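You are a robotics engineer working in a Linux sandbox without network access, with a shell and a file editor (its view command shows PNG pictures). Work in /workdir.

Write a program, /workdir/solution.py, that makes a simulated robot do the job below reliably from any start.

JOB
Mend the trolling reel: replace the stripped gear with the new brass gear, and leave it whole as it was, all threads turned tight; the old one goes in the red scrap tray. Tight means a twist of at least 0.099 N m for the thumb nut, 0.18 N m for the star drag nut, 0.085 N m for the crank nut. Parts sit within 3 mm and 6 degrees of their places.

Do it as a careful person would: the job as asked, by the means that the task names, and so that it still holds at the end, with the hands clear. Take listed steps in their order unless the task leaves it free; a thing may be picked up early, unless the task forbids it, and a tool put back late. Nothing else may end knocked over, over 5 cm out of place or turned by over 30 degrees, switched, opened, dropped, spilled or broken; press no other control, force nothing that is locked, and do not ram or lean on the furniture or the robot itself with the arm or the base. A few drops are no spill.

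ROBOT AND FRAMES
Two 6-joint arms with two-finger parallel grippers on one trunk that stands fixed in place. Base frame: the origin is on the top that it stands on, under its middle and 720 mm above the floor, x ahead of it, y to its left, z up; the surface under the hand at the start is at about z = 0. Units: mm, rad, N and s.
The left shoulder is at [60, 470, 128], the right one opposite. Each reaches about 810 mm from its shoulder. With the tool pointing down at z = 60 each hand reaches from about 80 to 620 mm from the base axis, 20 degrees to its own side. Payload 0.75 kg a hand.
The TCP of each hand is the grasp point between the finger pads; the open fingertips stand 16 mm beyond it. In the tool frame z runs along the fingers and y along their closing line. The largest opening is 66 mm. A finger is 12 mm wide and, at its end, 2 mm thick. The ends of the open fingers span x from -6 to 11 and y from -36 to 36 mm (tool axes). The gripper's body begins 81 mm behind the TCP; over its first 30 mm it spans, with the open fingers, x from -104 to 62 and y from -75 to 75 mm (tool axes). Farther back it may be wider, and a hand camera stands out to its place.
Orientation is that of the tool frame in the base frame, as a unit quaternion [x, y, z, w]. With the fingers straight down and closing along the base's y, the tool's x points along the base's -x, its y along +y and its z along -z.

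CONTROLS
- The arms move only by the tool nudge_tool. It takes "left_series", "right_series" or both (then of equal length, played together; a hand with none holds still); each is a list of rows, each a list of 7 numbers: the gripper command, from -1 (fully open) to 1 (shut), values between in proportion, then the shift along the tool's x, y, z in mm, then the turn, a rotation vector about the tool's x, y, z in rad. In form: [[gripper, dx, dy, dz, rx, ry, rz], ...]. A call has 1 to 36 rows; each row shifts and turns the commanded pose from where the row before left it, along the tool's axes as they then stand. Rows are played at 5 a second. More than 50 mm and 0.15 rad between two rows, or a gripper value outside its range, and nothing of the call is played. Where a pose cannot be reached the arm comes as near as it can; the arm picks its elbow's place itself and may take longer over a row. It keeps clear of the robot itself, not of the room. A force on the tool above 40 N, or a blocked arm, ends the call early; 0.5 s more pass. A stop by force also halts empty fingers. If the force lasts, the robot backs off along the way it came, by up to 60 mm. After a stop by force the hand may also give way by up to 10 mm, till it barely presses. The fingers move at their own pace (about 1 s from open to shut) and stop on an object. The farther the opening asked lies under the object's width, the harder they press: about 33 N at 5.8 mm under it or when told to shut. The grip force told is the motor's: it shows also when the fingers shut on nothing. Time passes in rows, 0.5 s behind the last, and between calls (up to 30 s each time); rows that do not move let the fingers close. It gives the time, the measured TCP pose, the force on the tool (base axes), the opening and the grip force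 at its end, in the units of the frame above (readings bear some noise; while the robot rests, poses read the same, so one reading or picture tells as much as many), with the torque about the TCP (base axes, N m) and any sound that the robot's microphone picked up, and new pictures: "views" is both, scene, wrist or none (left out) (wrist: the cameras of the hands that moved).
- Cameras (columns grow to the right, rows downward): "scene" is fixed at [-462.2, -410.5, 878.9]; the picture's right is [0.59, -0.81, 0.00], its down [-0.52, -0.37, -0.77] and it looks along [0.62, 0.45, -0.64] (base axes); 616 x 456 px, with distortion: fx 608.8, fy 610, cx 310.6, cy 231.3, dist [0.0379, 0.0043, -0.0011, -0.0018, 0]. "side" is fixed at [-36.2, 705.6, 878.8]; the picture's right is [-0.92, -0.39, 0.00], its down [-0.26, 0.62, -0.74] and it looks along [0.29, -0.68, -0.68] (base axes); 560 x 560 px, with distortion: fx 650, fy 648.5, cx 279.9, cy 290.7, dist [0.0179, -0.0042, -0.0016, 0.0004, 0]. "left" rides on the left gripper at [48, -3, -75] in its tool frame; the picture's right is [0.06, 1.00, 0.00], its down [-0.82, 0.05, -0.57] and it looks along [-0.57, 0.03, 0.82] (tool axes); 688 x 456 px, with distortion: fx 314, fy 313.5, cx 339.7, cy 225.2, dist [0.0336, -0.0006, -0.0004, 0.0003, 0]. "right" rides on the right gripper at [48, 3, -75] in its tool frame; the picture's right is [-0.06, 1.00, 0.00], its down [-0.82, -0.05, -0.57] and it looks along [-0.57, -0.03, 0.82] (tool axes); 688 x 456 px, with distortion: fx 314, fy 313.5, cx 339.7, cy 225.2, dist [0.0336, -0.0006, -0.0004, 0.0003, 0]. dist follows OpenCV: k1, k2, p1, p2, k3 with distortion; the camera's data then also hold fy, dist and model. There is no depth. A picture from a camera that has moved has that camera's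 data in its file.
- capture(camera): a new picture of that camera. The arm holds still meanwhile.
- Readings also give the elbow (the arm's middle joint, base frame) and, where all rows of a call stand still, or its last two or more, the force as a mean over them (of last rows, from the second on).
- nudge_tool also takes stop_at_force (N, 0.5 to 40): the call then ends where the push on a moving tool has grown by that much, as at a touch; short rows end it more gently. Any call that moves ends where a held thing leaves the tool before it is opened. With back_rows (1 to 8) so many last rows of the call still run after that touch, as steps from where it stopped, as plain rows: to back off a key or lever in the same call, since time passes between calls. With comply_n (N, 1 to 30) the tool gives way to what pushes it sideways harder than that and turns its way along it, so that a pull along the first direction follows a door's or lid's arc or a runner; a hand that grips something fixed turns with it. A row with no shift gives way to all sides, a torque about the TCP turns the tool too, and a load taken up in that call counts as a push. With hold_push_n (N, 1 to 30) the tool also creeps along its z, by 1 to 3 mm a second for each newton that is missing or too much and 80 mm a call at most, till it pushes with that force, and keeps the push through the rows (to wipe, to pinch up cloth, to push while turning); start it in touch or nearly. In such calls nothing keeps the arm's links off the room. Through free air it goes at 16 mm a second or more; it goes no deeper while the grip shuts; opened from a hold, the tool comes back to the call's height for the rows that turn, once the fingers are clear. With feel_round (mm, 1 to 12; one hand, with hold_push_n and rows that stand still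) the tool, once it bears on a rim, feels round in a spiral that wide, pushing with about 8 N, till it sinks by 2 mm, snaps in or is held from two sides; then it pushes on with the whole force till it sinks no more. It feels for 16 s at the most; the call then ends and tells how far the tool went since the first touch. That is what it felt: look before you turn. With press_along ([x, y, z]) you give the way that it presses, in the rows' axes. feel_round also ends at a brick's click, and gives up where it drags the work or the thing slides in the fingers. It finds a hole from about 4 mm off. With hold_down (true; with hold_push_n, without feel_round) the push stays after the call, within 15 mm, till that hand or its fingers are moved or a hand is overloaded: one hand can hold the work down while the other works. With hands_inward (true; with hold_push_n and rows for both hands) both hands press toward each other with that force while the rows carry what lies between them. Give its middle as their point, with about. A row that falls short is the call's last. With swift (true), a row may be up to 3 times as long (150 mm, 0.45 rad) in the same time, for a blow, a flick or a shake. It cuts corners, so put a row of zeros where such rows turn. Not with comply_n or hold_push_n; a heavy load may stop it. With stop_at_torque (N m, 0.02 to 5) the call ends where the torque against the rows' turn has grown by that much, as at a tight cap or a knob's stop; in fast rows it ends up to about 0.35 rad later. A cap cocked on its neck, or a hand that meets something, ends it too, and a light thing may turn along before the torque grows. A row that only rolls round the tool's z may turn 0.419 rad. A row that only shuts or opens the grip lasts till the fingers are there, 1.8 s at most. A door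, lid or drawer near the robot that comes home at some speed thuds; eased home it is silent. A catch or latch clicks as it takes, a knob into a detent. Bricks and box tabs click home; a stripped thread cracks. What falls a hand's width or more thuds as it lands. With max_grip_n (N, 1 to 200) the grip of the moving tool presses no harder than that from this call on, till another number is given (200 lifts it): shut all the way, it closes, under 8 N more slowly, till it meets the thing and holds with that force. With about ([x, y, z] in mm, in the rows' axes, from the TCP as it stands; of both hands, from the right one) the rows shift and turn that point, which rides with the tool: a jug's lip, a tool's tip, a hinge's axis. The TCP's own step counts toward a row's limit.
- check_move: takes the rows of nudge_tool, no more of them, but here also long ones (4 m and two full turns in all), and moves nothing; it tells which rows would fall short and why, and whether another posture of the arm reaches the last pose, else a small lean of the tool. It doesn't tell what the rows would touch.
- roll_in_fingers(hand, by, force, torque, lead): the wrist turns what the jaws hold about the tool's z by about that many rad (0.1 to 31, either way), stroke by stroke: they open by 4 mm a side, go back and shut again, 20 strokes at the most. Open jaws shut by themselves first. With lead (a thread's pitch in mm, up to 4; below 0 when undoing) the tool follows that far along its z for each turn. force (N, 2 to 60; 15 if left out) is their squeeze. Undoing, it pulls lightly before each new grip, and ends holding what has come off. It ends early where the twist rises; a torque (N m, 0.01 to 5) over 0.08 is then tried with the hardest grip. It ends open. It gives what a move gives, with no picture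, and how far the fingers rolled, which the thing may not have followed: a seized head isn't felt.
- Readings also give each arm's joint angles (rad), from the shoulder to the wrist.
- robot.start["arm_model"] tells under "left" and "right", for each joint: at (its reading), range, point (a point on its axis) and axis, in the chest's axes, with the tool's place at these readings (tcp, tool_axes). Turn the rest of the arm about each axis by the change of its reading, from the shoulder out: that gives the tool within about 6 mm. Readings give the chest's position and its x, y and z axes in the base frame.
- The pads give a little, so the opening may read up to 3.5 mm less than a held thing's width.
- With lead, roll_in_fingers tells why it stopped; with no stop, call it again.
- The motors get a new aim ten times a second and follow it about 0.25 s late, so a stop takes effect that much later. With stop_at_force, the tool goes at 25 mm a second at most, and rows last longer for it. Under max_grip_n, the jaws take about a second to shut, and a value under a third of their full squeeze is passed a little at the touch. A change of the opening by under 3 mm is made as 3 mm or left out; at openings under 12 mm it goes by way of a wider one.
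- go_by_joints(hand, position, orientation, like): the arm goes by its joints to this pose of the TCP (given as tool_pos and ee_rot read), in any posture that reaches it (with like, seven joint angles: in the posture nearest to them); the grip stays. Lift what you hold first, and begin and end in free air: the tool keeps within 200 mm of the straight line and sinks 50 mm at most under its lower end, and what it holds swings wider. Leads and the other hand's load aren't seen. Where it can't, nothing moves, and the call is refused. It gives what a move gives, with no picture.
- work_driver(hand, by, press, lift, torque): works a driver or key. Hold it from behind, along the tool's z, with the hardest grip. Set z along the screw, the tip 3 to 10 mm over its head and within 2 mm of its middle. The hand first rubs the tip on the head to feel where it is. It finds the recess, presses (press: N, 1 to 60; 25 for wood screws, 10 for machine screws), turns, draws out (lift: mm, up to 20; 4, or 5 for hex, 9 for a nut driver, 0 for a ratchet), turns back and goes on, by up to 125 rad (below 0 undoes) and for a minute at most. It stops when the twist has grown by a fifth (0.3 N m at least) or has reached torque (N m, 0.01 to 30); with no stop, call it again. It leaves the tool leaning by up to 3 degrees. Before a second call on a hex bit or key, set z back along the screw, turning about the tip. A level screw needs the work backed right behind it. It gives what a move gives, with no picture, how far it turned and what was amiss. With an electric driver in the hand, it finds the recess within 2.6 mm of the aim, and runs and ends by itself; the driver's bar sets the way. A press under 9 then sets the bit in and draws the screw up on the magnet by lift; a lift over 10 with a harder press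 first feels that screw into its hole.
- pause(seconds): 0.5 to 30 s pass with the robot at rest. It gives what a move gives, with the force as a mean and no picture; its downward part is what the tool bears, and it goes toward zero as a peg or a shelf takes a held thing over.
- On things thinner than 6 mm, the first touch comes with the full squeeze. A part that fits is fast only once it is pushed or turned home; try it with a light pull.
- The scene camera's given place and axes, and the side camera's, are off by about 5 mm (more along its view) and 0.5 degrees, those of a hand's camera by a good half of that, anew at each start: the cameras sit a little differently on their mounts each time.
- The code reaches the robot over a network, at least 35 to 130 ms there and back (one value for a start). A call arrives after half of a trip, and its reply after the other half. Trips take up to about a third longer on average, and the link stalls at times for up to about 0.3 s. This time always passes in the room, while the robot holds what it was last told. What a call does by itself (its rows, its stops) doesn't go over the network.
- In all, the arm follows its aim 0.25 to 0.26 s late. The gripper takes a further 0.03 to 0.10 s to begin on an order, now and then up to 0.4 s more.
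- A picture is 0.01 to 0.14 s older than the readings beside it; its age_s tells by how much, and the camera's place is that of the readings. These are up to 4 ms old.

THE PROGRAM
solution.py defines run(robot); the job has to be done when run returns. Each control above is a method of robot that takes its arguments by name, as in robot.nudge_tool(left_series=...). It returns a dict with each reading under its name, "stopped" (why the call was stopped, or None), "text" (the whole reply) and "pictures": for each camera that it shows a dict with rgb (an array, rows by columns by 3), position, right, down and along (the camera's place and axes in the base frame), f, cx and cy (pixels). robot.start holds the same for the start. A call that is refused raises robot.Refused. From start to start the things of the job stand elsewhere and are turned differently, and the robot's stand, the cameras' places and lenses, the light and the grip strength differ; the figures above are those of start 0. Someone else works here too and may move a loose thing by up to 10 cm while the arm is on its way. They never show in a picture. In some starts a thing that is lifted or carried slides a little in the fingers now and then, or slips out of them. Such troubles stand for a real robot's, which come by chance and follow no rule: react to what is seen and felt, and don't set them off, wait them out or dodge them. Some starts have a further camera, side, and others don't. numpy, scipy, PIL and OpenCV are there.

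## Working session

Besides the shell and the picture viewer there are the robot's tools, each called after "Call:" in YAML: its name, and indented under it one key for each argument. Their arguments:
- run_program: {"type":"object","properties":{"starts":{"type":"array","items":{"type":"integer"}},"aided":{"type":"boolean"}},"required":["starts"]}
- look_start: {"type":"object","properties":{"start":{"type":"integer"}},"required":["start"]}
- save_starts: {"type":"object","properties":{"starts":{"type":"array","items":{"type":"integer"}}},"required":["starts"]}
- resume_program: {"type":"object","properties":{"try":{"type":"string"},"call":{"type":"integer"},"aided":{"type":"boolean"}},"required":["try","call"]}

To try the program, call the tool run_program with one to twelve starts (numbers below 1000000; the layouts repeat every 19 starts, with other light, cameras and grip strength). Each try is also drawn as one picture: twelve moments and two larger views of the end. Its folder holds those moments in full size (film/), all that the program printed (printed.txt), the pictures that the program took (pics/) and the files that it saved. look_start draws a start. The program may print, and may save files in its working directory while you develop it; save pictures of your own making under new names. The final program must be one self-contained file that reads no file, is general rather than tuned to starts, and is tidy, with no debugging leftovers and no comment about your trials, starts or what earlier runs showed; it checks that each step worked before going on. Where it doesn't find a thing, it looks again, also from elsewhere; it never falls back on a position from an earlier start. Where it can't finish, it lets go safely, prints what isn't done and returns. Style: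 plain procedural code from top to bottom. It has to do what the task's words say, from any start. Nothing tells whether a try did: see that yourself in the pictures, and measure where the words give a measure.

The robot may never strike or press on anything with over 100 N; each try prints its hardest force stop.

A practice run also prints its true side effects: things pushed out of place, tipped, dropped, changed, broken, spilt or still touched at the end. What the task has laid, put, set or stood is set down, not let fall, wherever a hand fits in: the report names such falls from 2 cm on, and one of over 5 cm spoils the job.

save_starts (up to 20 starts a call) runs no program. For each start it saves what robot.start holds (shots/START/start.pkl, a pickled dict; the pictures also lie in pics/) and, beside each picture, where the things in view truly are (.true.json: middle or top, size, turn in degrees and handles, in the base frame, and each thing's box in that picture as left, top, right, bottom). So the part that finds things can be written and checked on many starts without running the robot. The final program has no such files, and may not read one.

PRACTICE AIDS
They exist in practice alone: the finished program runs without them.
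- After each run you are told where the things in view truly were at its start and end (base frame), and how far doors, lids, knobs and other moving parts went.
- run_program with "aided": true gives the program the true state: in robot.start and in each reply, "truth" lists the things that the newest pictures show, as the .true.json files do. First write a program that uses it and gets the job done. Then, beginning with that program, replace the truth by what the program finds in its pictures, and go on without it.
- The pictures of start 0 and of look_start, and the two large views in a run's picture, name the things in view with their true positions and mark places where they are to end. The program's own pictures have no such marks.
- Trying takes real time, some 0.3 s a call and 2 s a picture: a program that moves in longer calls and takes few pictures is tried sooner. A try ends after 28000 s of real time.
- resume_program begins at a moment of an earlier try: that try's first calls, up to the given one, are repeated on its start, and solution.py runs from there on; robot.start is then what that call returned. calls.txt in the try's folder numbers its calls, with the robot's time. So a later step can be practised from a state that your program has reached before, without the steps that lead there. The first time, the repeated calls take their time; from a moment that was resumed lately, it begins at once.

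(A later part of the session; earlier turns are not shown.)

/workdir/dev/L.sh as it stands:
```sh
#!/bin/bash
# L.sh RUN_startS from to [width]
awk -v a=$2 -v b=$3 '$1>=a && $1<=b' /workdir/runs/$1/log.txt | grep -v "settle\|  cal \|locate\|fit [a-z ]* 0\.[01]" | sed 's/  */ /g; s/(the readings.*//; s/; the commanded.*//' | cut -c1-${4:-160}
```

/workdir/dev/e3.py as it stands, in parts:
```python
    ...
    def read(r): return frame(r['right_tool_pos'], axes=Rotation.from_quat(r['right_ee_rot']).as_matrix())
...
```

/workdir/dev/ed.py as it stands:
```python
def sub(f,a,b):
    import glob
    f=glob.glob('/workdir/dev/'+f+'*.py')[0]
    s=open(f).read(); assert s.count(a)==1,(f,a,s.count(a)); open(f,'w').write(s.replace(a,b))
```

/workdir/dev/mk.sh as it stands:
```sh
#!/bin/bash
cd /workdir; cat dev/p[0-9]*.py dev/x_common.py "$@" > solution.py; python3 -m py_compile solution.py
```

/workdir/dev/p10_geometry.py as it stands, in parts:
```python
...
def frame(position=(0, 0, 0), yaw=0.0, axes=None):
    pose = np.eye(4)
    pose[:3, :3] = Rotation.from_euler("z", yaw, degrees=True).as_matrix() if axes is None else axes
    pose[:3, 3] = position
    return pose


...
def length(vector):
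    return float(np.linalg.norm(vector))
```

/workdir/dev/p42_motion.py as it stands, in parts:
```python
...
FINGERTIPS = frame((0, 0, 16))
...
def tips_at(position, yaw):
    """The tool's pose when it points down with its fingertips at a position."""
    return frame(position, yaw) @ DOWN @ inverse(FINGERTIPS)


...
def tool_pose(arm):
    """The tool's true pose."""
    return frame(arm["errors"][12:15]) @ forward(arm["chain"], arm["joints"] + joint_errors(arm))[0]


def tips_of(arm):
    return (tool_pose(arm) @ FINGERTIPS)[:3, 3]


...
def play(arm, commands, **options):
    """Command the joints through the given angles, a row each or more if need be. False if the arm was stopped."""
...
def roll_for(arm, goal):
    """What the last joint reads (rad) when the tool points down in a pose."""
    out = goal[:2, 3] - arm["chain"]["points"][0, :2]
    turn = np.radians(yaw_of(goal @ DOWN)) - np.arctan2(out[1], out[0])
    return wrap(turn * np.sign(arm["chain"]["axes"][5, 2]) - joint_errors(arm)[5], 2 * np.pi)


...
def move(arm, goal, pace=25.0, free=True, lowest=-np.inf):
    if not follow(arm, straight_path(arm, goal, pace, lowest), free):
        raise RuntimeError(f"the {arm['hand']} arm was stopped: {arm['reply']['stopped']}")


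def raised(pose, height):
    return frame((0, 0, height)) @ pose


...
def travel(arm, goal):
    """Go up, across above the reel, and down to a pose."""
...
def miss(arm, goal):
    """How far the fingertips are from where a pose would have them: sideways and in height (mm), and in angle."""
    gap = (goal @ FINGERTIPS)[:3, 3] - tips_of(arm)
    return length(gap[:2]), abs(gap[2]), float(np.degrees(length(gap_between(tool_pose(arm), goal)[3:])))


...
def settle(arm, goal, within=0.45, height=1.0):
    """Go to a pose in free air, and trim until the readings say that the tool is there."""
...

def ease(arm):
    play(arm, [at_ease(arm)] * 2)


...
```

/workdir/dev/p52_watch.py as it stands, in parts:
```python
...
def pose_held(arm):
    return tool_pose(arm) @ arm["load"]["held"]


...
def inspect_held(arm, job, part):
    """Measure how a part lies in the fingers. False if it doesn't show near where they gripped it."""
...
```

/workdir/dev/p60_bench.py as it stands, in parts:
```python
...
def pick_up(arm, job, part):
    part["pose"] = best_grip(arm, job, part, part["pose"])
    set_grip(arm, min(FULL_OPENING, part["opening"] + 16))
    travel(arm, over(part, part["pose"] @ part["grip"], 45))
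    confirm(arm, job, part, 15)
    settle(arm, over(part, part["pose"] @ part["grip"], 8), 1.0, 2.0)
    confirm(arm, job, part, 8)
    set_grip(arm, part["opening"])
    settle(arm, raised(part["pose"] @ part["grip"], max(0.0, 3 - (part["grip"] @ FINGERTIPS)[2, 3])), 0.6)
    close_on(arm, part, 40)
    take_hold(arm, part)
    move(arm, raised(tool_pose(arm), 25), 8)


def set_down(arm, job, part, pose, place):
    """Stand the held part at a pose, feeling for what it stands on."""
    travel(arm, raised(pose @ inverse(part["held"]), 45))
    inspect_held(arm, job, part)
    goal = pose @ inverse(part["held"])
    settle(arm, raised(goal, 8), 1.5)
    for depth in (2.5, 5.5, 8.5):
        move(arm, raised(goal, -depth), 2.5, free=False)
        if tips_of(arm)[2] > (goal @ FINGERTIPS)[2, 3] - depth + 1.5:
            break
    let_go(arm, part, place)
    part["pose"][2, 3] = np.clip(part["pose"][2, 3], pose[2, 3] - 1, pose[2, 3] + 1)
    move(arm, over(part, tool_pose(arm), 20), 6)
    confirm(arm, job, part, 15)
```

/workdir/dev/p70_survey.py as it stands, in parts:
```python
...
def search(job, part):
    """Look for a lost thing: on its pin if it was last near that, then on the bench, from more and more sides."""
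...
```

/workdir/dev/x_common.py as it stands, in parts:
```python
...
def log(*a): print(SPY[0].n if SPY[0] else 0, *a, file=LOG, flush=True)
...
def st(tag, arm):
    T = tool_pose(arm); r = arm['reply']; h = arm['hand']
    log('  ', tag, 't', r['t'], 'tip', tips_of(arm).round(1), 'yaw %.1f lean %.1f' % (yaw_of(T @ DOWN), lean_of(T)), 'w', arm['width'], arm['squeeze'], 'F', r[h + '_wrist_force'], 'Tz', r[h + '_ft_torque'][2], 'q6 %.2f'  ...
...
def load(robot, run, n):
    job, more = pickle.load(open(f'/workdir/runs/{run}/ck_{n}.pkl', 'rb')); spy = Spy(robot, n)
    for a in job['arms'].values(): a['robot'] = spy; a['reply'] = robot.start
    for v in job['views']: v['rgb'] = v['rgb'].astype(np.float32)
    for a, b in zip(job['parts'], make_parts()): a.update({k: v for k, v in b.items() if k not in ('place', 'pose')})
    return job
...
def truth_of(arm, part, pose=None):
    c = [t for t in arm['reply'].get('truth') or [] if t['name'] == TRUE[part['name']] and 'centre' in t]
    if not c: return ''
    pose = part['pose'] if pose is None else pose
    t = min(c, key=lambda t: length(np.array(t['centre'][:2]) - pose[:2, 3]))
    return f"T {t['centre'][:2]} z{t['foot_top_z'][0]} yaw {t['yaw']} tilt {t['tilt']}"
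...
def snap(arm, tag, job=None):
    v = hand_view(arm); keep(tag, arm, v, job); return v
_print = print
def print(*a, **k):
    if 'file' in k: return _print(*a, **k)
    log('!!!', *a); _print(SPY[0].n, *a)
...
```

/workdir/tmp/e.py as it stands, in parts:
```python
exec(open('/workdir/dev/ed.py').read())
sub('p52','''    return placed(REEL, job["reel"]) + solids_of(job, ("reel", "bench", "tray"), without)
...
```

```bash
cd /workdir && cat dev/held.py | head -30; for s in 1 2 5 8 10 12 13 14 15 16 17 18; do grep -B2 -A0 "stroke False" runs/029_start$s/log.txt | grep "stroke False" | sed 's/  */ /g' | awk -v s=$s '{printf "%s:%s z=%s ", s, $1, $4; for(i=1;i<=NF;i++){ if($i=="Tz") printf "Tz=%s ", $(i+1); if($i=="q6") printf "q6=%s ", $(i+1); if($i=="w") printf "w=%s ", $(i+1)}; printf "| "} END {print ""}'; done
```

```text
import re,sys,glob,numpy as np
for f in sorted(sum([glob.glob(f'/workdir/runs/{r}*/log.txt') for r in sys.argv[1:]],[])):
    L=open(f).read().split('\n');n=0
    for i,l in enumerate(L):
        if ' held ' in l and 'moved' in l:
            n+=1
            mv=np.array(re.search(r'moved \[(.*?)\]',l)[1].split(),float)
            if 'False' in l or np.hypot(mv[0],mv[1])>1.9 or abs(mv[2])>2 or abs(mv[3:5]).max()>2.5:
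                print(f.split('/')[-2][4:],re.sub(r'\s+',' ',L[i-1])[:140].replace('fit ',''),'|',l.split()[2],'mv',mv[:3],l.split()[-1])
1:681 z=z104.1 w=14.4 Tz=-0.15 q6=-0.11 | 1:783 z=z104.1 w=14.8 Tz=-0.04 q6=0.37 | 1:897 z=z116.0 w=50.4 Tz=-0.22 q6=-0.03 | 1:1012 z=z145.2 w=16.6 Tz=-0.09 q6=-0.10 | 
2:616 z=z104.1 w=14.3 Tz=-0.1 q6=0.11 | 2:692 z=z104.1 w=14.3 Tz=-0.12 q6=0.47 | 2:823 z=z116.5 w=50.6 Tz=-0.21 q6=-0.04 | 
5:694 z=z104.1 w=14.3 Tz=-0.08 q6=0.28 | 5:775 z=z104.1 w=14.3 Tz=-0.08 q6=0.42 | 5:884 z=z116.0 w=50.7 Tz=-0.22 q6=-0.04 | 5:1014 z=z145.2 w=16.0 Tz=-0.14 q6=-0.42 | 
8:622 z=z104.1 w=14.1 Tz=-0.11 q6=-0.03 | 8:711 z=z104.1 w=14.7 Tz=-0.09 q6=0.06 | 8:818 z=z116.0 w=50.5 Tz=-0.23 q6=-0.06 | 8:957 z=z145.2 w=16.4 Tz=-0.08 q6=-0.10 | 
10:621 z=z104.1 w=14.4 Tz=-0.1 q6=-0.22 | 10:696 z=z104.1 w=14.4 Tz=-0.11 q6=0.29 | 10:833 z=z116.0 w=50.4 Tz=-0.25 q6=0.04 | 10:955 z=z145.2 w=16.0 Tz=-0.14 q6=-0.26 | 
12:666 z=z104.2 w=15.1 Tz=-0.11 q6=-0.42 | 12:734 z=z104.1 w=14.3 Tz=-0.12 q6=0.15 | 12:839 z=z116.0 w=50.4 Tz=-0.24 q6=-0.10 | 12:975 z=z145.2 w=16.2 Tz=-0.18 q6=0.14 | 
13:667 z=z104.0 w=14.3 Tz=-0.19 q6=1.33 | 13:743 z=z104.0 w=7.0 Tz=-0.03 q6=2.30 | 13:863 z=z116.4 w=50.5 Tz=-0.27 q6=-0.08 | 13:1004 z=z145.2 w=16.2 Tz=-0.23 q6=0.12 | 
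14:634 z=z104.0 w=0.0 Tz=-0.02 q6=2.91 | 14:712 z=z104.1 w=14.2 Tz=-0.16 q6=0.49 | 14:823 z=z116.0 w=50.6 Tz=-0.21 q6=0.06 | 
15:646 z=z104.1 w=14.3 Tz=-0.12 q6=-0.02 | 15:730 z=z104.0 w=14.6 Tz=-0.01 q6=1.08 | 15:834 z=z116.0 w=50.4 Tz=-0.21 q6=-0.07 | 15:1032 z=z145.2 w=16.1 Tz=-0.15 q6=-0.20 | 
16:627 z=z104.1 w=14.3 Tz=-0.19 q6=0.42 | 16:723 z=z104.0 w=14.3 Tz=-0.08 q6=0.43 | 16:841 z=z116.0 w=50.5 Tz=-0.26 q6=-0.07 | 16:988 z=z145.1 w=16.2 Tz=-0.19 q6=0.28 | 
17:695 z=z104.0 w=14.2 Tz=-0.18 q6=-2.15 | 17:772 z=z104.0 w=14.4 Tz=-0.1 q6=0.54 | 17:884 z=z116.0 w=50.4 Tz=-0.24 q6=-0.01 | 17:1022 z=z145.2 w=16.3 Tz=-0.13 q6=0.06 | 
18:700 z=z104.1 w=14.4 Tz=-0.09 q6=0.22 | 18:777 z=z104.1 w=14.8 Tz=-0.13 q6=0.45 | 18:891 z=z116.0 w=50.5 Tz=-0.3 q6=-0.00 | 18:1037 z=z145.2 w=16.3 Tz=-0.15 q6=0.44 | 
```

```bash
cd /workdir && mkdir -p dev/old/v5 && cp dev/p[0-9]*.py dev/x_common.py dev/old/v5/ && cat > dev/e18.py <<'EOF'

def run(robot):
    try:
        job = load(robot, '029_start14', 838); arm = job['arm']; part = job['parts'][1]
        pick_up(arm, job, part)
        for k in range(10):
            v = snap(arm, 'lift', job); st('lift', arm); log('   truth', truth_of(arm, part, pose_held(arm)))
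            move(arm, raised(tool_pose(arm), 18), 9)
    except Exception: log(traceback.format_exc()); _print(traceback.format_exc()[-300:])
    v = snap(arm, 'end', job); st('end', arm); log('   truth', truth_of(arm, part))
EOF
dev/mk.sh dev/e18.py
```

```text
(no output)
```

Call:
resume_program:
  try: "029_start14"
  call: 838
  aided: true

```text
start 14: the program crashed; ended at 1745 s after 0 calls; force stops 0; side effects: none; picture: runs/030_start14/film.png
truly, at the start (base frame, mm): new brass gear middle [81.0, -200.0, 8.0], turned -152.0 degrees; reel side cover middle [125.0, -10.0, 100.0], turned -90.0 degrees; reel crank middle [105.0, -10.0, 154.0], turned -90.0 degrees; thumb nut middle [133.0, 21.0, 113.0], turned -90.0 degrees; thumb nut middle [133.0, -41.0, 113.0], turned -90.0 degrees; star drag nut middle [105.0, -12.0, 123.0], turned -90.0 degrees; crank nut middle [105.0, -10.0, 153.0], turned -90.0 degrees; red scrap tray top [20.0, 128.0, 4.0], turned -105.0 degrees; reel leaflet middle [483.0, -129.0, 133.0], turned -93.0 degrees; rod handle leaflet middle [444.0, 730.0, 133.0], turned -90.0 degrees
truly, at the end (base frame, mm): new brass gear middle [105.0, -10.0, 92.0], turned -131.0 degrees; reel side cover middle [125.0, -10.0, 100.0], turned -90.0 degrees; reel crank middle [122.0, -259.0, 17.0], turned -120.0 degrees; thumb nut middle [133.0, 21.0, 113.0], turned 44.0 degrees; thumb nut middle [133.0, -41.0, 113.0], turned 74.0 degrees; star drag nut middle [107.0, -8.0, 123.0], turned 47.0 degrees; crank nut middle [272.0, -200.0, 8.0], turned -118.0 degrees; stripped gear middle [18.0, 127.0, 12.0], turned -105.0 degrees; red scrap tray top [20.0, 128.0, 4.0], turned -105.0 degrees; red scrap tray middle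 [20.0, 128.0, 13.0], turned -105.0 degrees; reel leaflet middle [483.0, -129.0, 133.0], turned -93.0 degrees; rod handle leaflet middle [444.0, 730.0, 133.0], turned -90.0 degrees
 "solution.py", line 1555, in load
    job, more = pickle.load(open(f'/workdir/runs/{run}/ck_{n}.pkl', 'rb')); spy = Spy(robot, n)
                            ~~~~^^^^^^^^^^^^^^^^^^^^^^^^^^^^^^^^^^^^^^^^^
FileNotFoundError: [Errno 2] No such file or directory: '/workdir/runs/029_start14/ck_838.pkl'

Traceback (most recent call last):
  File "solution.py", line 1624, in run
    v = snap(arm, 'end', job); st('end', arm); log('   truth', truth_of(arm, part))
             ^^^
UnboundLocalError: cannot access local variable 'arm' where it is not associated with a value
```

```bash
cd /workdir && grep CHECKPOINT runs/029_start14/log.txt | tail -4; grep CHECKPOINT runs/029_start2/log.txt | tail -2; n=$(grep CHECKPOINT runs/029_start14/log.txt | tail -1 | cut -d' ' -f1); sed -i "s/838/$n/" dev/e18.py; dev/mk.sh dev/e18.py; echo $n
```

```text
566 CHECKPOINT refit side cover t 1107.5 17:53
647 CHECKPOINT refit thumb nut t 1306.5 17:56
725 CHECKPOINT refit thumb nut t 1498.3 18:00
835 CHECKPOINT refit star drag nut t 1741.0 18:03
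707 CHECKPOINT refit thumb nut t 1475.8 17:59
838 CHECKPOINT refit star drag nut t 1758.1 18:03
835
```

Call:
resume_program:
  try: "029_start14"
  call: 835
  aided: true

```text
start 14: the program ran to its end; ended at 1774 s after 19 calls; force stops 0; side effects: none; picture: runs/031_start14/film.png
truly, at the start (base frame, mm): new brass gear middle [81.0, -200.0, 8.0], turned -152.0 degrees; reel side cover middle [125.0, -10.0, 100.0], turned -90.0 degrees; reel crank middle [105.0, -10.0, 154.0], turned -90.0 degrees; thumb nut middle [133.0, 21.0, 113.0], turned -90.0 degrees; thumb nut middle [133.0, -41.0, 113.0], turned -90.0 degrees; star drag nut middle [105.0, -12.0, 123.0], turned -90.0 degrees; crank nut middle [105.0, -10.0, 153.0], turned -90.0 degrees; red scrap tray top [20.0, 128.0, 4.0], turned -105.0 degrees; reel leaflet middle [483.0, -129.0, 133.0], turned -93.0 degrees; rod handle leaflet middle [444.0, 730.0, 133.0], turned -90.0 degrees
truly, at the end (base frame, mm): new brass gear middle [105.0, -10.0, 92.0], turned -131.0 degrees; reel side cover middle [125.0, -10.0, 100.0], turned -90.0 degrees; reel crank middle [82.0, -219.0, 10.0], turned -131.0 degrees; thumb nut middle [133.0, 21.0, 113.0], turned 44.0 degrees; thumb nut middle [133.0, -41.0, 113.0], turned 74.0 degrees; star drag nut middle [107.0, -8.0, 123.0], turned 47.0 degrees; crank nut middle [272.0, -200.0, 8.0], turned -118.0 degrees; stripped gear middle [18.0, 127.0, 12.0], turned -105.0 degrees; red scrap tray top [20.0, 128.0, 4.0], turned -105.0 degrees; reel leaflet middle [483.0, -129.0, 133.0], turned -93.0 degrees; red scrap tray middle [20.0, 128.0, 13.0], turned -105.0 degrees; rod handle leaflet middle [444.0, 730.0, 133.0], turned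 -90.0 degrees
:] * 3 + [at_ease(arm, path[-1])], **options):
           ~~~~^^^^^^^^^^^^^^^^^^^^^^^^^^^^^^^^^^^^^^^^^^^^^^^^^^^^^^^^^^^^^^^^^^^^^^^^^
  File "solution.py", line 602, in play
    raise RuntimeError(f"the {name} has slipped out of the fingers")
RuntimeError: the crank has slipped out of the fingers
```

```bash
cd /workdir && dev/L.sh 031_start14 0 2000 150
```

```text
835 > pick_up crank right
841 fit crank 0.65 119 [ 134.7 -254.8 -0.2] yaw -29.6 lean 0.2 by [0.6 0.2 0. ] T [122.0, -259.0] z0.0 yaw -120.0 tilt 0
843 fit crank 0.74 178 [ 134.5 -254.6 -0.2] yaw -29.7 lean 0.1 by [-0.2 0.2 0. ] T [122.0, -259.0] z0.0 yaw -120.0 tilt 0
850 grip t 1768.3 tip [ 138. -250.3 4.3] yaw 59.5 lean 0.3 w 18.4 33.3 F [-0.6, -0.8, -1.0] Tz 0.01 q6 0.28
851 < pick_up 16 None
852 lift t 1771.5 tip [ 139.3 -248.8 33. ] yaw 60.0 lean 1.0 w 18.6 33.0 F [0.2, -1.2, -1.0] Tz 0.07 q6 0.28
852 truth T [125.0, -257.0] z27.0 yaw -119.0 tilt 1
853 # nudge_tool stopped in row 6 (right hand): the held thing left the tool
853 Traceback (most recent call last):
854 end t 1774.2 tip [ 139.1 -248.2 52.4] yaw 59.9 lean 1.5 w 0.0 23.5 F [-1.6, 1.9, -0.2] Tz 0.02 q6 0.28
854 truth T [82.0, -219.0] z-1.0 yaw -131.0 tilt 93
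```

```bash
cd /workdir && grep -A14 "> set_down crank right" runs/029_start1/log.txt | grep -v "cal \|locate" | sed 's/  */ /g' | cut -c1-170 | head -16; python3 - <<'EOF'
import re,glob
for f in sorted(glob.glob('/workdir/runs/029_*/log.txt')):
    out=[];on=False
    for l in open(f):
        if '> set_down' in l: on=True; name=l.split('set_down ')[1].split(' right')[0][:7]; cur=[]
        elif '< set_down' in l: on=False; out.append(name+' '+','.join(cur))
        elif on and 'push to' in l:
            m=re.search(r'push to (\S+) t \S+ tip \[(.*?)\].*F \[(.*?)\]',l); z=float(m[2].split()[2]); F=float(m[3].split(',')[2])
            cur.append('%.1f/%d'%(z-float(m[1]),F))
    print(f.split('/')[-2][4:], ' | '.join(out))
EOF
echo; echo "grip height over the foot, at pick-up (est / true after lift)"; for f in runs/029_*/log.txt; do grep -A8 "> put_on crank right" $f | grep "held " | head -1 | sed 's/  */ /g' | cut -c1-100; done
```

```text
135 > set_down crank right
139 fit crank 0.71 221 [ 224.6 -404.6 44.1] yaw -60.4 lean 0.5 by [-0.5 -0.3 -0.2] T [225.0, -401.0] z45.0 yaw -151.0 tilt 0
139 held True [ 2.8 -0. 1.4] [-0.5 0.5 0.2] moved [ 0.1 -0.6 -0.3 -0.2 0. -0.1] w 18.7
140 settle 1 [0.5 0.5 0.1] z 9.9
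141 push to -1.1 t 259.9 tip [ 227.3 -403.2 0. ] yaw 30.4 lean 0.9 w 18.7 32.9 F [-4.2, -3.4, 11.0] Tz -0.02 q6 -0.13
142 # nudge_tool stopped in row 4 (right hand): the force on the tool passed its limit at 40 N (the readings are from after the stop); the commanded pose is now the measu
142 !!! Trouble: the right arm was stopped: stopped in row 4 (right hand): the force on the tool passed its limit at 40 N (the readings are from after the stop); the comm
142 > free_hand
144 spot [ 225. -405. 0.] yaw -60.0 lean 0.0
144 > set_down crank right
146 fit crank 0.71 225 [ 225.4 -406.2 43.7] yaw -60.1 lean 1.0 by [-0.7 -0.5 0.4] T [226.0, -403.0] z44.0 yaw -150.0 tilt 1
146 held True [ 3.1 -0. 0.7] [-0.8 1.5 0.1] moved [ 0. -0.9 0.4 -1.2 0.3 0.1] w 18.7
148 settle 2 [0.3 0.3 0.3] z 9.1
149 push to -1.7 t 272.3 tip [ 226.7 -401.6 -0.4] yaw 30.3 lean 1.7 w 18.7 32.2 F [-7.8, -2.1, 18.8] Tz 0.12 q6 -0.12
150 # nudge_tool stopped in row 3 (right hand): the force on the tool passed its limit at 48 N (the readings are from after the stop); the commanded pose is now the measu
150 !!! Trouble: the right arm was stopped: stopped in row 3 (right hand): the force on the tool passed its limit at 48 N (the readings are from after the stop); the comm
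start1 crank n 1.8/0 | crank 1.6/13 | star dr 0.6/2,3.0/10 | thumb n 2.4/2 | thumb n 1.6/1 | side co 1.7/6 | old gea 2.8/0 | old gea 3.4/9
start10 crank n 1.6/6 | crank 2.2/6 | star dr 1.5/-1,4.3/10 | thumb n 3.4/11 | thumb n 2.8/5 | side co 3.4/8 | old gea 2.1/3
start12 crank n 2.0/-1 | crank 3.0/5 | star dr 1.6/1 | thumb n 2.2/0 | thumb n 1.7/5 | side co 2.3/1 | old gea 2.6/-1 | old gea 3.8/4
start13 crank n 1.6/0 | crank 4.1/8 | star dr 1.1/-2,3.8/15 | thumb n 3.1/16 | thumb n 2.5/9 | side co 2.7/2 | old gea 2.9/-1 | old gea 3.2/5
start14 crank n 1.8/-1 | crank 2.4/15 | star dr 1.4/1,4.0/11 | thumb n 1.8/5 | thumb n 1.2/0,4.1/6 | side co 2.6/3 | old gea 2.3/1
start15 crank n 2.2/3 | crank 2.6/8 | star dr 0.8/5,3.1/13 | thumb n 2.9/6 | thumb n 2.1/6 | side co 2.1/12 | old gea 3.0/0 | old gea 2.8/-3 | crank n 3.3/7 | crank n 2.7/11
start16 crank n 1.3/3,3.8/16 | crank 2.9/10 | star dr 1.4/1,3.5/8 | thumb n 3.5/11 | thumb n 2.1/-2 | side co 2.8/6 | old gea 3.6/1
start17 crank n 1.4/6,3.5/16 | crank 2.6/6 | star dr 0.5/-7,3.2/8 | thumb n 1.9/-1 | thumb n 2.0/1 | side co 2.3/0 | old gea 2.7/0
start18 crank n 2.0/0 | crank 2.1/5 | star dr 1.3/4,3.7/17 | thumb n 1.8/8 | thumb n 4.3/17 | side co 1.8/8 | old gea 2.4/-1 | old gea 3.2/0
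start2 crank n 2.3/6 | crank 3.2/1 | star dr 1.7/6 | thumb n 2.5/3 | thumb n 1.8/9 | side co 2.6/6 | old gea 3.1/-2 | old gea 3.7/8
start5 crank n 2.5/1 | crank 2.5/14 | star dr 2.1/3 | thumb n 1.5/16,2.5/14 | thumb n 1.9/1 | side co 2.4/4 | old gea 2.9/5 | old gea 2.6/3
start8 crank n 1.4/0,3.7/12 | crank 2.6/4 | star dr 1.8/0 | thumb n 2.2/1 | thumb n 2.2/0 | side co 2.4/0 | old gea 1.7/-3

grip height over the foot, at pick-up (est / true after lift)
925 held True [3.3 0. 3.6] [-0. 0.3 0.1] moved [-0. 0.4 0.1 -0.5 0.1 0.1] w 18.4
868 held True [3.5 0.1 2.5] [0.2 0.4 0.2] moved [-0.1 -0.2 0.9 -0.3 -0.1 -0.1] w 18.4
870 held True [2.9 0.1 3.5] [0. 0.5 0.2] moved [-0.1 0.2 -0.1 -0.4 -0.2 0. ] w 18.5
899 held True [3.3 0.1 1.6] [-0.6 -0.1 0.1] moved [-0.1 -0.1 1.2 0.1 0.5 -0.1] w 18.5
854 # nudge_tool stopped in row 5 (right hand): the held thing left the tool; the commanded pose is 
864 held True [ 3.2 -0. 2.6] [0.2 0.3 0. ] moved [ 0. -0.1 0.3 -0.3 -0.3 -0. ] w 18.5
876 held True [ 2.8 -0.1 2.6] [0.2 0.4 0.1] moved [ 0.1 -0.1 0.4 -0.4 0.1 -0.1] w 18.4
920 held True [ 2.3 -0. 1.8] [ 0.1 -0.2 0.1] moved [ 0. 0.3 0.2 -0.1 -0.4 0. ] w 18.7
927 held True [4.4 0.1 1.2] [0.1 0.4 1. ] moved [-0.1 -0.2 0.6 -0.5 0. -0.2] w 18.6
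852 # nudge_tool heard: thud | stopped in row 10 (right hand): the held thing left the tool; the com
921 held True [4.3 0.1 2.9] [ 0.1 -0. 3.2] moved [-0.1 -0.4 0.3 0.1 -0.2 -2.9] w 18.4
849 held True [3.5 0.2 3.3] [-0.5 -0.4 -0.4] moved [-0.2 -0.2 0.1 -0.3 0.4 0.2] w 18.3
```

```bash
cd /workdir && sed -n '899,909p' runs/029_start15/calls.txt | cut -c1-260; grep -h "swing -9" runs/029_*/log.txt | awk '{print $5}' | sort -n | tr '\n' ' '; echo; grep -h -B1 "  held " runs/029_*/log.txt | grep "fit " | sed 's/  */ /g' | awk '{n=$3" "$4; s=$5; if ($4 ~ /^[0-9]/) {n=$3; s=$4}; if ($5=="nut") {n=$3; s=$6}; a[n]=a[n]" "s} END {for (k in a) {m=split(a[k], v, " "); asort(v); print k, m, v[1], v[2], v[3], v[4], v[5], v[int(m/2)]}}'
```

```text
899 1875.7 s nudge_tool
900 1880.0 s nudge_tool
901 1880.8 s nudge_tool
902 1882.7 s nudge_tool
903 1884.2 s nudge_tool
904 1885.8 s nudge_tool
905 1887.4 s nudge_tool
906 1888.9 s nudge_tool
907 1890.5 s nudge_tool
908 1892.7 s nudge_tool
909 1893.4 s nudge_tool
-11.9 -10.3 -10.2 -10.1 -10.0 -9.9 -9.7 -9.7 -9.6 -9.6 -9.5 -9.5 -9.5 -9.3 -9.3 -9.3 -9.2 -9.2 -9.2 -9.0 -9.0 -8.8 -8.8 -8.7 -8.6 -8.5 -8.5 -8.4 -8.4 -8.3 -8.2 -8.2 -8.1 -8.1 -8.0 -7.7 -7.7 -7.6 -7.6 -7.5 -7.4 -7.4 -7.3 -7.2 -7.2 -7.2 -7.1 -7.0 -7.0 -6.9 -6.9 -6.7 -6.7 -6.6 -6.6 -6.6 -6.6 -6.6 -6.4 -6.3 -6.3 -6.3 -6.3 -6.3 -6.2 -6.1 -6.1 -6.1 -5.9 -5.8 -5.8 -5.8 -5.6 -5.4 -5.3 -5.1 -5.0 -4.9 -4.6 -0.6 
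star 58 0.50 0.55 0.63 0.63 0.64 0.81
new gear 39 0.64 0.65 0.65 0.66 0.66 0.71
old gear 19 0.33 0.34 0.35 0.36 0.37 0.45
crank nut 42 0.02 0.02 0.26 0.33 0.39 0.59
side cover 62 0.70 0.71 0.71 0.72 0.72 0.79
thumb nut 82 0.32 0.36 0.36 0.40 0.48 0.80
crank 51 0.69 0.71 0.71 0.71 0.72 0.86
```

```bash
cd /workdir && python3 - <<'EOF'
exec(open('/workdir/dev/ed.py').read())
sub('p42', '''def ease(arm):''', '''def touch_down(arm, goal):
    """Lower the hand to about a pose in small steps, till it or its load bears on something."""
    step = 0.007 * length(goal[:2, 3] - arm["chain"]["points"][1, :2])
    for height in np.arange(1, -9, -step):
        before, aim = tips_of(arm)[2], raised(goal, height)
        move(arm, aim, 2.5, free=False)
        if tips_of(arm)[2] > max(before - 0.4 * step, (aim @ FINGERTIPS)[2, 3] + 0.6 * step):
            return


def ease(arm):''')
sub('p60', '''    settle(arm, raised(part["pose"] @ part["grip"], max(0.0, 3 - (part["grip"] @ FINGERTIPS)[2, 3])), 0.6)
''', '''    if (part["grip"] @ FINGERTIPS)[2, 3] < 3:
        settle(arm, raised(part["pose"] @ part["grip"], 5), 0.6)
        touch_down(arm, part["pose"] @ part["grip"])
    else:
        settle(arm, part["pose"] @ part["grip"], 0.6)
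''')
sub('p60', '''    for depth in (2.5, 5.5, 8.5):
        move(arm, raised(goal, -depth), 2.5, free=False)
        if tips_of(arm)[2] > (goal @ FINGERTIPS)[2, 3] - depth + 1.5:
            break
''', '''    touch_down(arm, goal)
''')
EOF
cat > dev/e18.py <<'EOF'

_follow = follow
def follow(arm, path, free=True, **options):
    b = arm['band'].copy(); r = _follow(arm, path, free, **options)
    if SHOW[0]: log('   follow', len(path), 'lag', ((path[-1] - arm['joints']) * 1000).round(), 'way', np.sign(path[-1] - (path[-2] if len(path) > 1 else path[-1])), 'half', (np.ptp(b, axis=0) * 500).round(), 'mid', (b.mean(0) * 1000).round())
    return r
SHOW = [0]
def run(robot):
    try:
        job = load(robot, '029_start14', 835); arm = job['arm']; part = job['parts'][1]
        for rep in range(3):
            pick_up(arm, job, part)
            for k in range(3):
                v = snap(arm, 'lift', job); log('   truth', truth_of(arm, part, pose_held(arm)), 'tip %.1f' % tips_of(arm)[2], arm['width'])
                move(arm, raised(tool_pose(arm), 50))
            inspect_held(arm, job, part)
            set_down(arm, job, part, frame((*[(225, -400), (60, -260), (150, -250)][rep], 0), [-60, 0, -30][rep]), 'bench')
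        SHOW[0] = 1
        for p, yaw in (((285, -390, 30), -10), ((38, -252, 60), 130)):
            travel(arm, tips_at(p, yaw))
            goal = tips_at((102, -10, 196), -95); log('roll', roll_for(arm, goal))
            travel(arm, goal); log('miss', miss(arm, goal)); q = arm['joints']
            play(arm, [arm['command']] * 5); log('later', ((arm['joints'] - q) * 1000).round())
            settle(arm, tips_at((102, -10, 175), -95), 0.35, 0.8)
    except Exception: log(traceback.format_exc()); _print(traceback.format_exc()[-300:])
EOF
dev/mk.sh dev/e18.py
```

```text
(no output)
```

Call:
resume_program:
  try: "029_start14"
  call: 835
  aided: true

```text
start 14: the program ran to its end; ended at 1995 s after 136 calls; force stops 0; side effects: none; picture: runs/032_start14/film.png
truly, at the start (base frame, mm): new brass gear middle [81.0, -200.0, 8.0], turned -152.0 degrees; reel side cover middle [125.0, -10.0, 100.0], turned -90.0 degrees; reel crank middle [105.0, -10.0, 154.0], turned -90.0 degrees; thumb nut middle [133.0, 21.0, 113.0], turned -90.0 degrees; thumb nut middle [133.0, -41.0, 113.0], turned -90.0 degrees; star drag nut middle [105.0, -12.0, 123.0], turned -90.0 degrees; crank nut middle [105.0, -10.0, 153.0], turned -90.0 degrees; red scrap tray top [20.0, 128.0, 4.0], turned -105.0 degrees; reel leaflet middle [483.0, -129.0, 133.0], turned -93.0 degrees; rod handle leaflet middle [444.0, 730.0, 133.0], turned -90.0 degrees
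truly, at the end (base frame, mm): reel side cover middle [125.0, -10.0, 100.0], turned -90.0 degrees; reel crank middle [139.0, -253.0, 17.0], turned -120.0 degrees; thumb nut middle [133.0, 21.0, 113.0], turned 44.0 degrees; thumb nut middle [133.0, -41.0, 113.0], turned 74.0 degrees; star drag nut middle [107.0, -8.0, 123.0], turned 47.0 degrees; crank nut middle [272.0, -200.0, 8.0], turned -118.0 degrees; stripped gear middle [18.0, 127.0, 12.0], turned -105.0 degrees; red scrap tray top [20.0, 128.0, 4.0], turned -105.0 degrees; red scrap tray middle [20.0, 128.0, 13.0], turned -105.0 degrees; reel leaflet middle [483.0, -129.0, 133.0], turned -93.0 degrees; rod handle leaflet middle [444.0, 730.0, 133.0], turned -90.0 degrees
```

```bash
cd /workdir && dev/L.sh 032_start14 0 2000 170 | grep -v " fit "
```

```text
835 > pick_up crank right
851 push to 1.9 t 1770.5 tip [ 136.4 -250.7 1.7] yaw 60.0 lean 0.1 w 34.2 0.1 F [1.7, 8.7, -4.7] Tz 0.05 q6 0.29
852 push to 0.2 t 1772.1 tip [ 136.9 -251.7 0.2] yaw 60.3 lean 0.2 w 34.1 0.0 F [1.2, 5.0, -1.2] Tz 0.04 q6 0.29
853 push to -1.4 t 1773.7 tip [ 136.8 -251.5 0.2] yaw 60.5 lean 0.2 w 33.8 0.0 F [0.7, 1.9, 7.7] Tz 0.13 q6 0.29
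854 grip t 1775.7 tip [ 136.8 -251.3 0.6] yaw 60.4 lean 0.3 w 18.6 33.7 F [1.0, 0.7, 0.0] Tz -0.04 q6 0.29
855 < pick_up 20 None
856 truth T [123.0, -259.0] z27.0 yaw -120.0 tilt 1 tip 28.3 18.6
858 truth T [122.0, -260.0] z78.0 yaw -120.0 tilt 1 tip 79.8 18.6
860 truth T [121.0, -259.0] z129.0 yaw -120.0 tilt 1 tip 131.1 18.6
862 held True [4.2 0.1 0.2] [-0. 0.4 -0. ] moved [-0.1 -0.2 0.5 -0.1 -0.1 0.1] w 18.6
862 > set_down crank right
866 held True [4.3 0.1 0.2] [ 0. 0.5 -0. ] moved [-0.1 -0.3 0.6 -0.2 -0.1 0.1] w 18.6
870 push to 1.2 t 1802.3 tip [ 229.6 -397.3 0.5] yaw 30.1 lean 0.4 w 18.6 33.4 F [-0.9, 2.3, -7.6] Tz 0.02 q6 -0.05
871 push to -0.1 t 1803.9 tip [ 230.3 -397.3 0.7] yaw 30.2 lean 0.7 w 18.6 32.9 F [0.3, 3.3, -2.7] Tz 0.06 q6 -0.06
872 push to -1.3 t 1805.7 tip [ 230.5 -397.4 0.6] yaw 30.2 lean 0.7 w 18.6 32.9 F [-7.4, -6.3, 8.2] Tz 0.05 q6 -0.05
876 < set_down 14 None
876 > pick_up crank right
888 push to 2.4 t 1830.0 tip [ 229.8 -398. 2.9] yaw 30.4 lean 0.1 w 33.6 0.0 F [-1.6, 0.1, -3.4] Tz 0.06 q6 -0.06
889 push to 1.1 t 1831.7 tip [ 229.7 -397.4 1.5] yaw 30.0 lean 0.0 w 33.6 0.2 F [1.5, 3.7, -3.1] Tz 0.05 q6 -0.05
890 push to -0.2 t 1833.3 tip [ 230.7 -397.9 0.5] yaw 30.5 lean 0.2 w 33.6 0.6 F [-4.6, -0.4, 0.5] Tz 0.12 q6 -0.06
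891 push to -1.5 t 1834.9 tip [ 230.8 -397.9 0.4] yaw 30.1 lean 0.3 w 33.4 0.0 F [-5.2, -1.2, 9.7] Tz -0.03 q6 -0.06
892 grip t 1836.9 tip [ 231.6 -399. 0.7] yaw 30.2 lean 0.4 w 18.6 33.5 F [-0.5, 0.8, 0.5] Tz 0.03 q6 -0.07
893 < pick_up 17 None
894 truth T [218.0, -405.0] z26.0 yaw -150.0 tilt 0 tip 26.8 18.6
896 truth T [216.0, -405.0] z75.0 yaw -149.0 tilt 1 tip 76.1 18.6
898 truth T [213.0, -405.0] z125.0 yaw -149.0 tilt 1 tip 126.8 18.6
900 held True [3.9 0.1 0.2] [-0.1 0.5 -0. ] moved [-0.1 0.1 0.1 -0.1 0.1 -0. ] w 18.6
900 > set_down crank right
904 held True [3.8 0.1 0.2] [-0.1 0.5 -0. ] moved [-0.1 0.1 0.1 -0.1 0.1 -0. ] w 18.6
907 push to 1.2 t 1862.1 tip [ 59.5 -255.6 1.6] yaw 90.3 lean 0.6 w 18.6 33.1 F [-1.0, 3.9, -3.8] Tz 0.06 q6 0.11
908 push to -0.3 t 1863.8 tip [ 61.5 -255.4 0.5] yaw 90.3 lean 0.7 w 18.6 32.6 F [-0.3, -0.2, -4.6] Tz 0.03 q6 0.11
909 push to -1.8 t 1865.6 tip [ 61.2 -255. 0.5] yaw 90.3 lean 0.8 w 18.6 32.7 F [2.7, -5.8, 4.4] Tz 0.08 q6 0.11
913 < set_down 13 None
913 > pick_up crank right
925 push to 2.4 t 1891.0 tip [ 60.7 -254.9 1.5] yaw 90.4 lean 0.0 w 33.6 0.1 F [-0.9, -0.9, -1.1] Tz 0.03 q6 0.10
926 push to 0.9 t 1892.6 tip [ 61.2 -255.1 0.6] yaw 90.4 lean 0.1 w 33.6 0.0 F [2.7, -11.1, -3.0] Tz 0.01 q6 0.10
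927 push to -0.6 t 1894.2 tip [ 61.1 -255.1 0.4] yaw 90.5 lean 0.0 w 33.4 0.1 F [3.2, -8.5, 5.3] Tz 0.02 q6 0.10
928 grip t 1896.3 tip [ 60.4 -253.9 0.7] yaw 90.4 lean 0.3 w 18.6 33.1 F [0.0, -4.4, -0.8] Tz -0.01 q6 0.11
929 < pick_up 16 None
930 truth T [48.0, -261.0] z24.0 yaw -89.0 tilt 1 tip 24.7 18.6
932 truth T [48.0, -261.0] z74.0 yaw -89.0 tilt 1 tip 75.2 18.6
934 truth T [49.0, -262.0] z127.0 yaw -89.0 tilt 1 tip 127.9 18.6
936 held True [4. 0. 0.1] [ 0.4 0.3 -0.1] moved [-0. 0.7 0.1 0. -0.5 0.1] w 18.6
936 > set_down crank right
940 held True [4.1 0.1 0.1] [ 0.4 0.5 -0.1] moved [-0.1 0.6 0.2 -0.2 -0.4 0.1] w 18.6
942 push to 1.1 t 1919.0 tip [ 152.1 -245.6 1.2] yaw 59.9 lean 0.6 w 18.6 33.7 F [0.6, 6.9, -3.3] Tz 0.03 q6 0.22
943 push to -0.6 t 1920.6 tip [ 153.1 -244.9 0.7] yaw 59.9 lean 0.9 w 18.6 33.1 F [0.4, -0.6, -4.6] Tz -0.01 q6 0.22
947 < set_down 11 None
948 follow 6 lag [-8. 10. -2. -1. -4. -1.] way [ 1. -1. -1. -1. 1. 1.] half [ 3. 13. 10. 2. 5. 2.] mid [ 14. -40. -9. 6. 13. 31.]
949 follow 8 lag [-35. -5. 11. 14. 7. -32.] way [-1. 1. -1. -1. -1. 1.] half [ 3. 13. 10. 2. 5. 2.] mid [ 14. -32. -10. 5. 10. 31.]
950 follow 7 lag [ 1. -4. 4. 1. 0. -10.] way [-1. 1. 1. 1. -1. -1.] half [ 3. 13. 10. 2. 5. 2.] mid [ -2. -37. -2. 16. 15. 15.]
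950 roll -3.0816448560027485
951 follow 7 lag [-20. 4. -1. -2. 1. -10.] way [-1. -1. -1. 1. 1. -1.] half [ 3. 13. 10. 2. 5. 2.] mid [ -2. -40. 1. 17. 15. 7.]
953 follow 34 lag [ -4. 12. -31. -17. -5. -20.] way [ 1. 1. -1. 1. 1. -1.] half [ 3. 13. 10. 2. 5. 2.] mid [ -2. -36. 0. 17. 16. 7.]
953 miss (9.670443448407926, np.float64(3.7125705910379168), 1.9138326963163337)
954 later [-0. 0. -1. -0. 0. -0.]
955 follow 1 lag [ 2. 6. -25. -2. 10. -17.] way [0. 0. 0. 0. 0. 0.] half [ 3. 13. 10. 2. 5. 2.] mid [ -5. -27. -16. 3. 12. -9.]
956 follow 1 lag [ 0. -1. -13. -1. 4. -18.] way [0. 0. 0. 0. 0. 0.] half [ 3. 15. 5. 3. 3. 6.] mid [ -4. -23. -27. 2. 18. -19.]
957 follow 1 lag [ -0. -1. -1. 1. 5. -19.] way [0. 0. 0. 0. 0. 0.] half [ 3. 15. 8. 3. 4. 6.] mid [ -3. -24. -35. 2. 20. -29.]
960 follow 1 lag [-3. 4. -5. -1. -5. -1.] way [0. 0. 0. 0. 0. 0.] half [ 3. 15. 9. 3. 5. 6.] mid [ -3. -24. -36. 3. 23. -40.]
961 follow 24 lag [ 22. 10. 14. -4. -19. 77.] way [ 1. -1. 1. -1. 1. 1.] half [ 3. 16. 10. 3. 4. 6.] mid [ -3. -22. -38. 3. 20. -40.]
962 follow 6 lag [ 4. -9. 3. -1. 2. 70.] way [ 1. 1. 1. -1. -1. 1.] half [ 3. 16. 10. 3. 4. 6.] mid [ 13. -14. -27. -1. 5. -24.]
962 roll -3.081644856002738
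963 follow 6 lag [-2. 7. -0. -1. 3. 42.] way [ 1. -1. -1. -1. 1. 1.] half [ 3. 16. 10. 3. 4. 6.] mid [ 16. -21. -25. -2. 7. -8.]
964 follow 23 lag [-21. -8. -10. 3. 7. -22.] way [-1. 1. -1. -1. 1. -1.] half [ 3. 16. 10. 3. 4. 6.] mid [ 16. -16. -25. -2. 9. 8.]
964 miss (9.168975872597942, np.float64(6.757007958802575), 0.6667162168373869)
965 later [-0. 0. -1. 0. 1. -0.]
966 follow 1 lag [ -7. -10. 1. 2. 1. -21.] way [0. 0. 0. 0. 0. 0.] half [ 3. 16. 10. 3. 4. 6.] mid [ -0. -22. -33. 1. 15. -8.]
967 follow 1 lag [ 4. -7. 2. -3. 0. -20.] way [0. 0. 0. 0. 0. 0.] half [ 4. 18. 10. 3. 4. 6.] mid [ -4. -28. -32. 2. 16. -20.]
968 follow 1 lag [ -2. 6. -6. 1. 3. -20.] way [0. 0. 0. 0. 0. 0.] half [ 4. 20. 10. 2. 4. 6.] mid [ -2. -32. -31. -0. 16. -31.]
970 follow 1 lag [ -0. 3. 0. -2. 3. -18.] way [0. 0. 0. 0. 0. 0.] half [ 3. 18. 9. 2. 4. 6.] mid [ -3. -29. -35. 0. 16. -42.]
971 follow 1 lag [ -1. -1. 0. 1. 0. -18.] way [0. 0. 0. 0. 0. 0.] half [ 3. 19. 9. 2. 4. 6.] mid [ -4. -27. -35. -1. 18. -53.]
```

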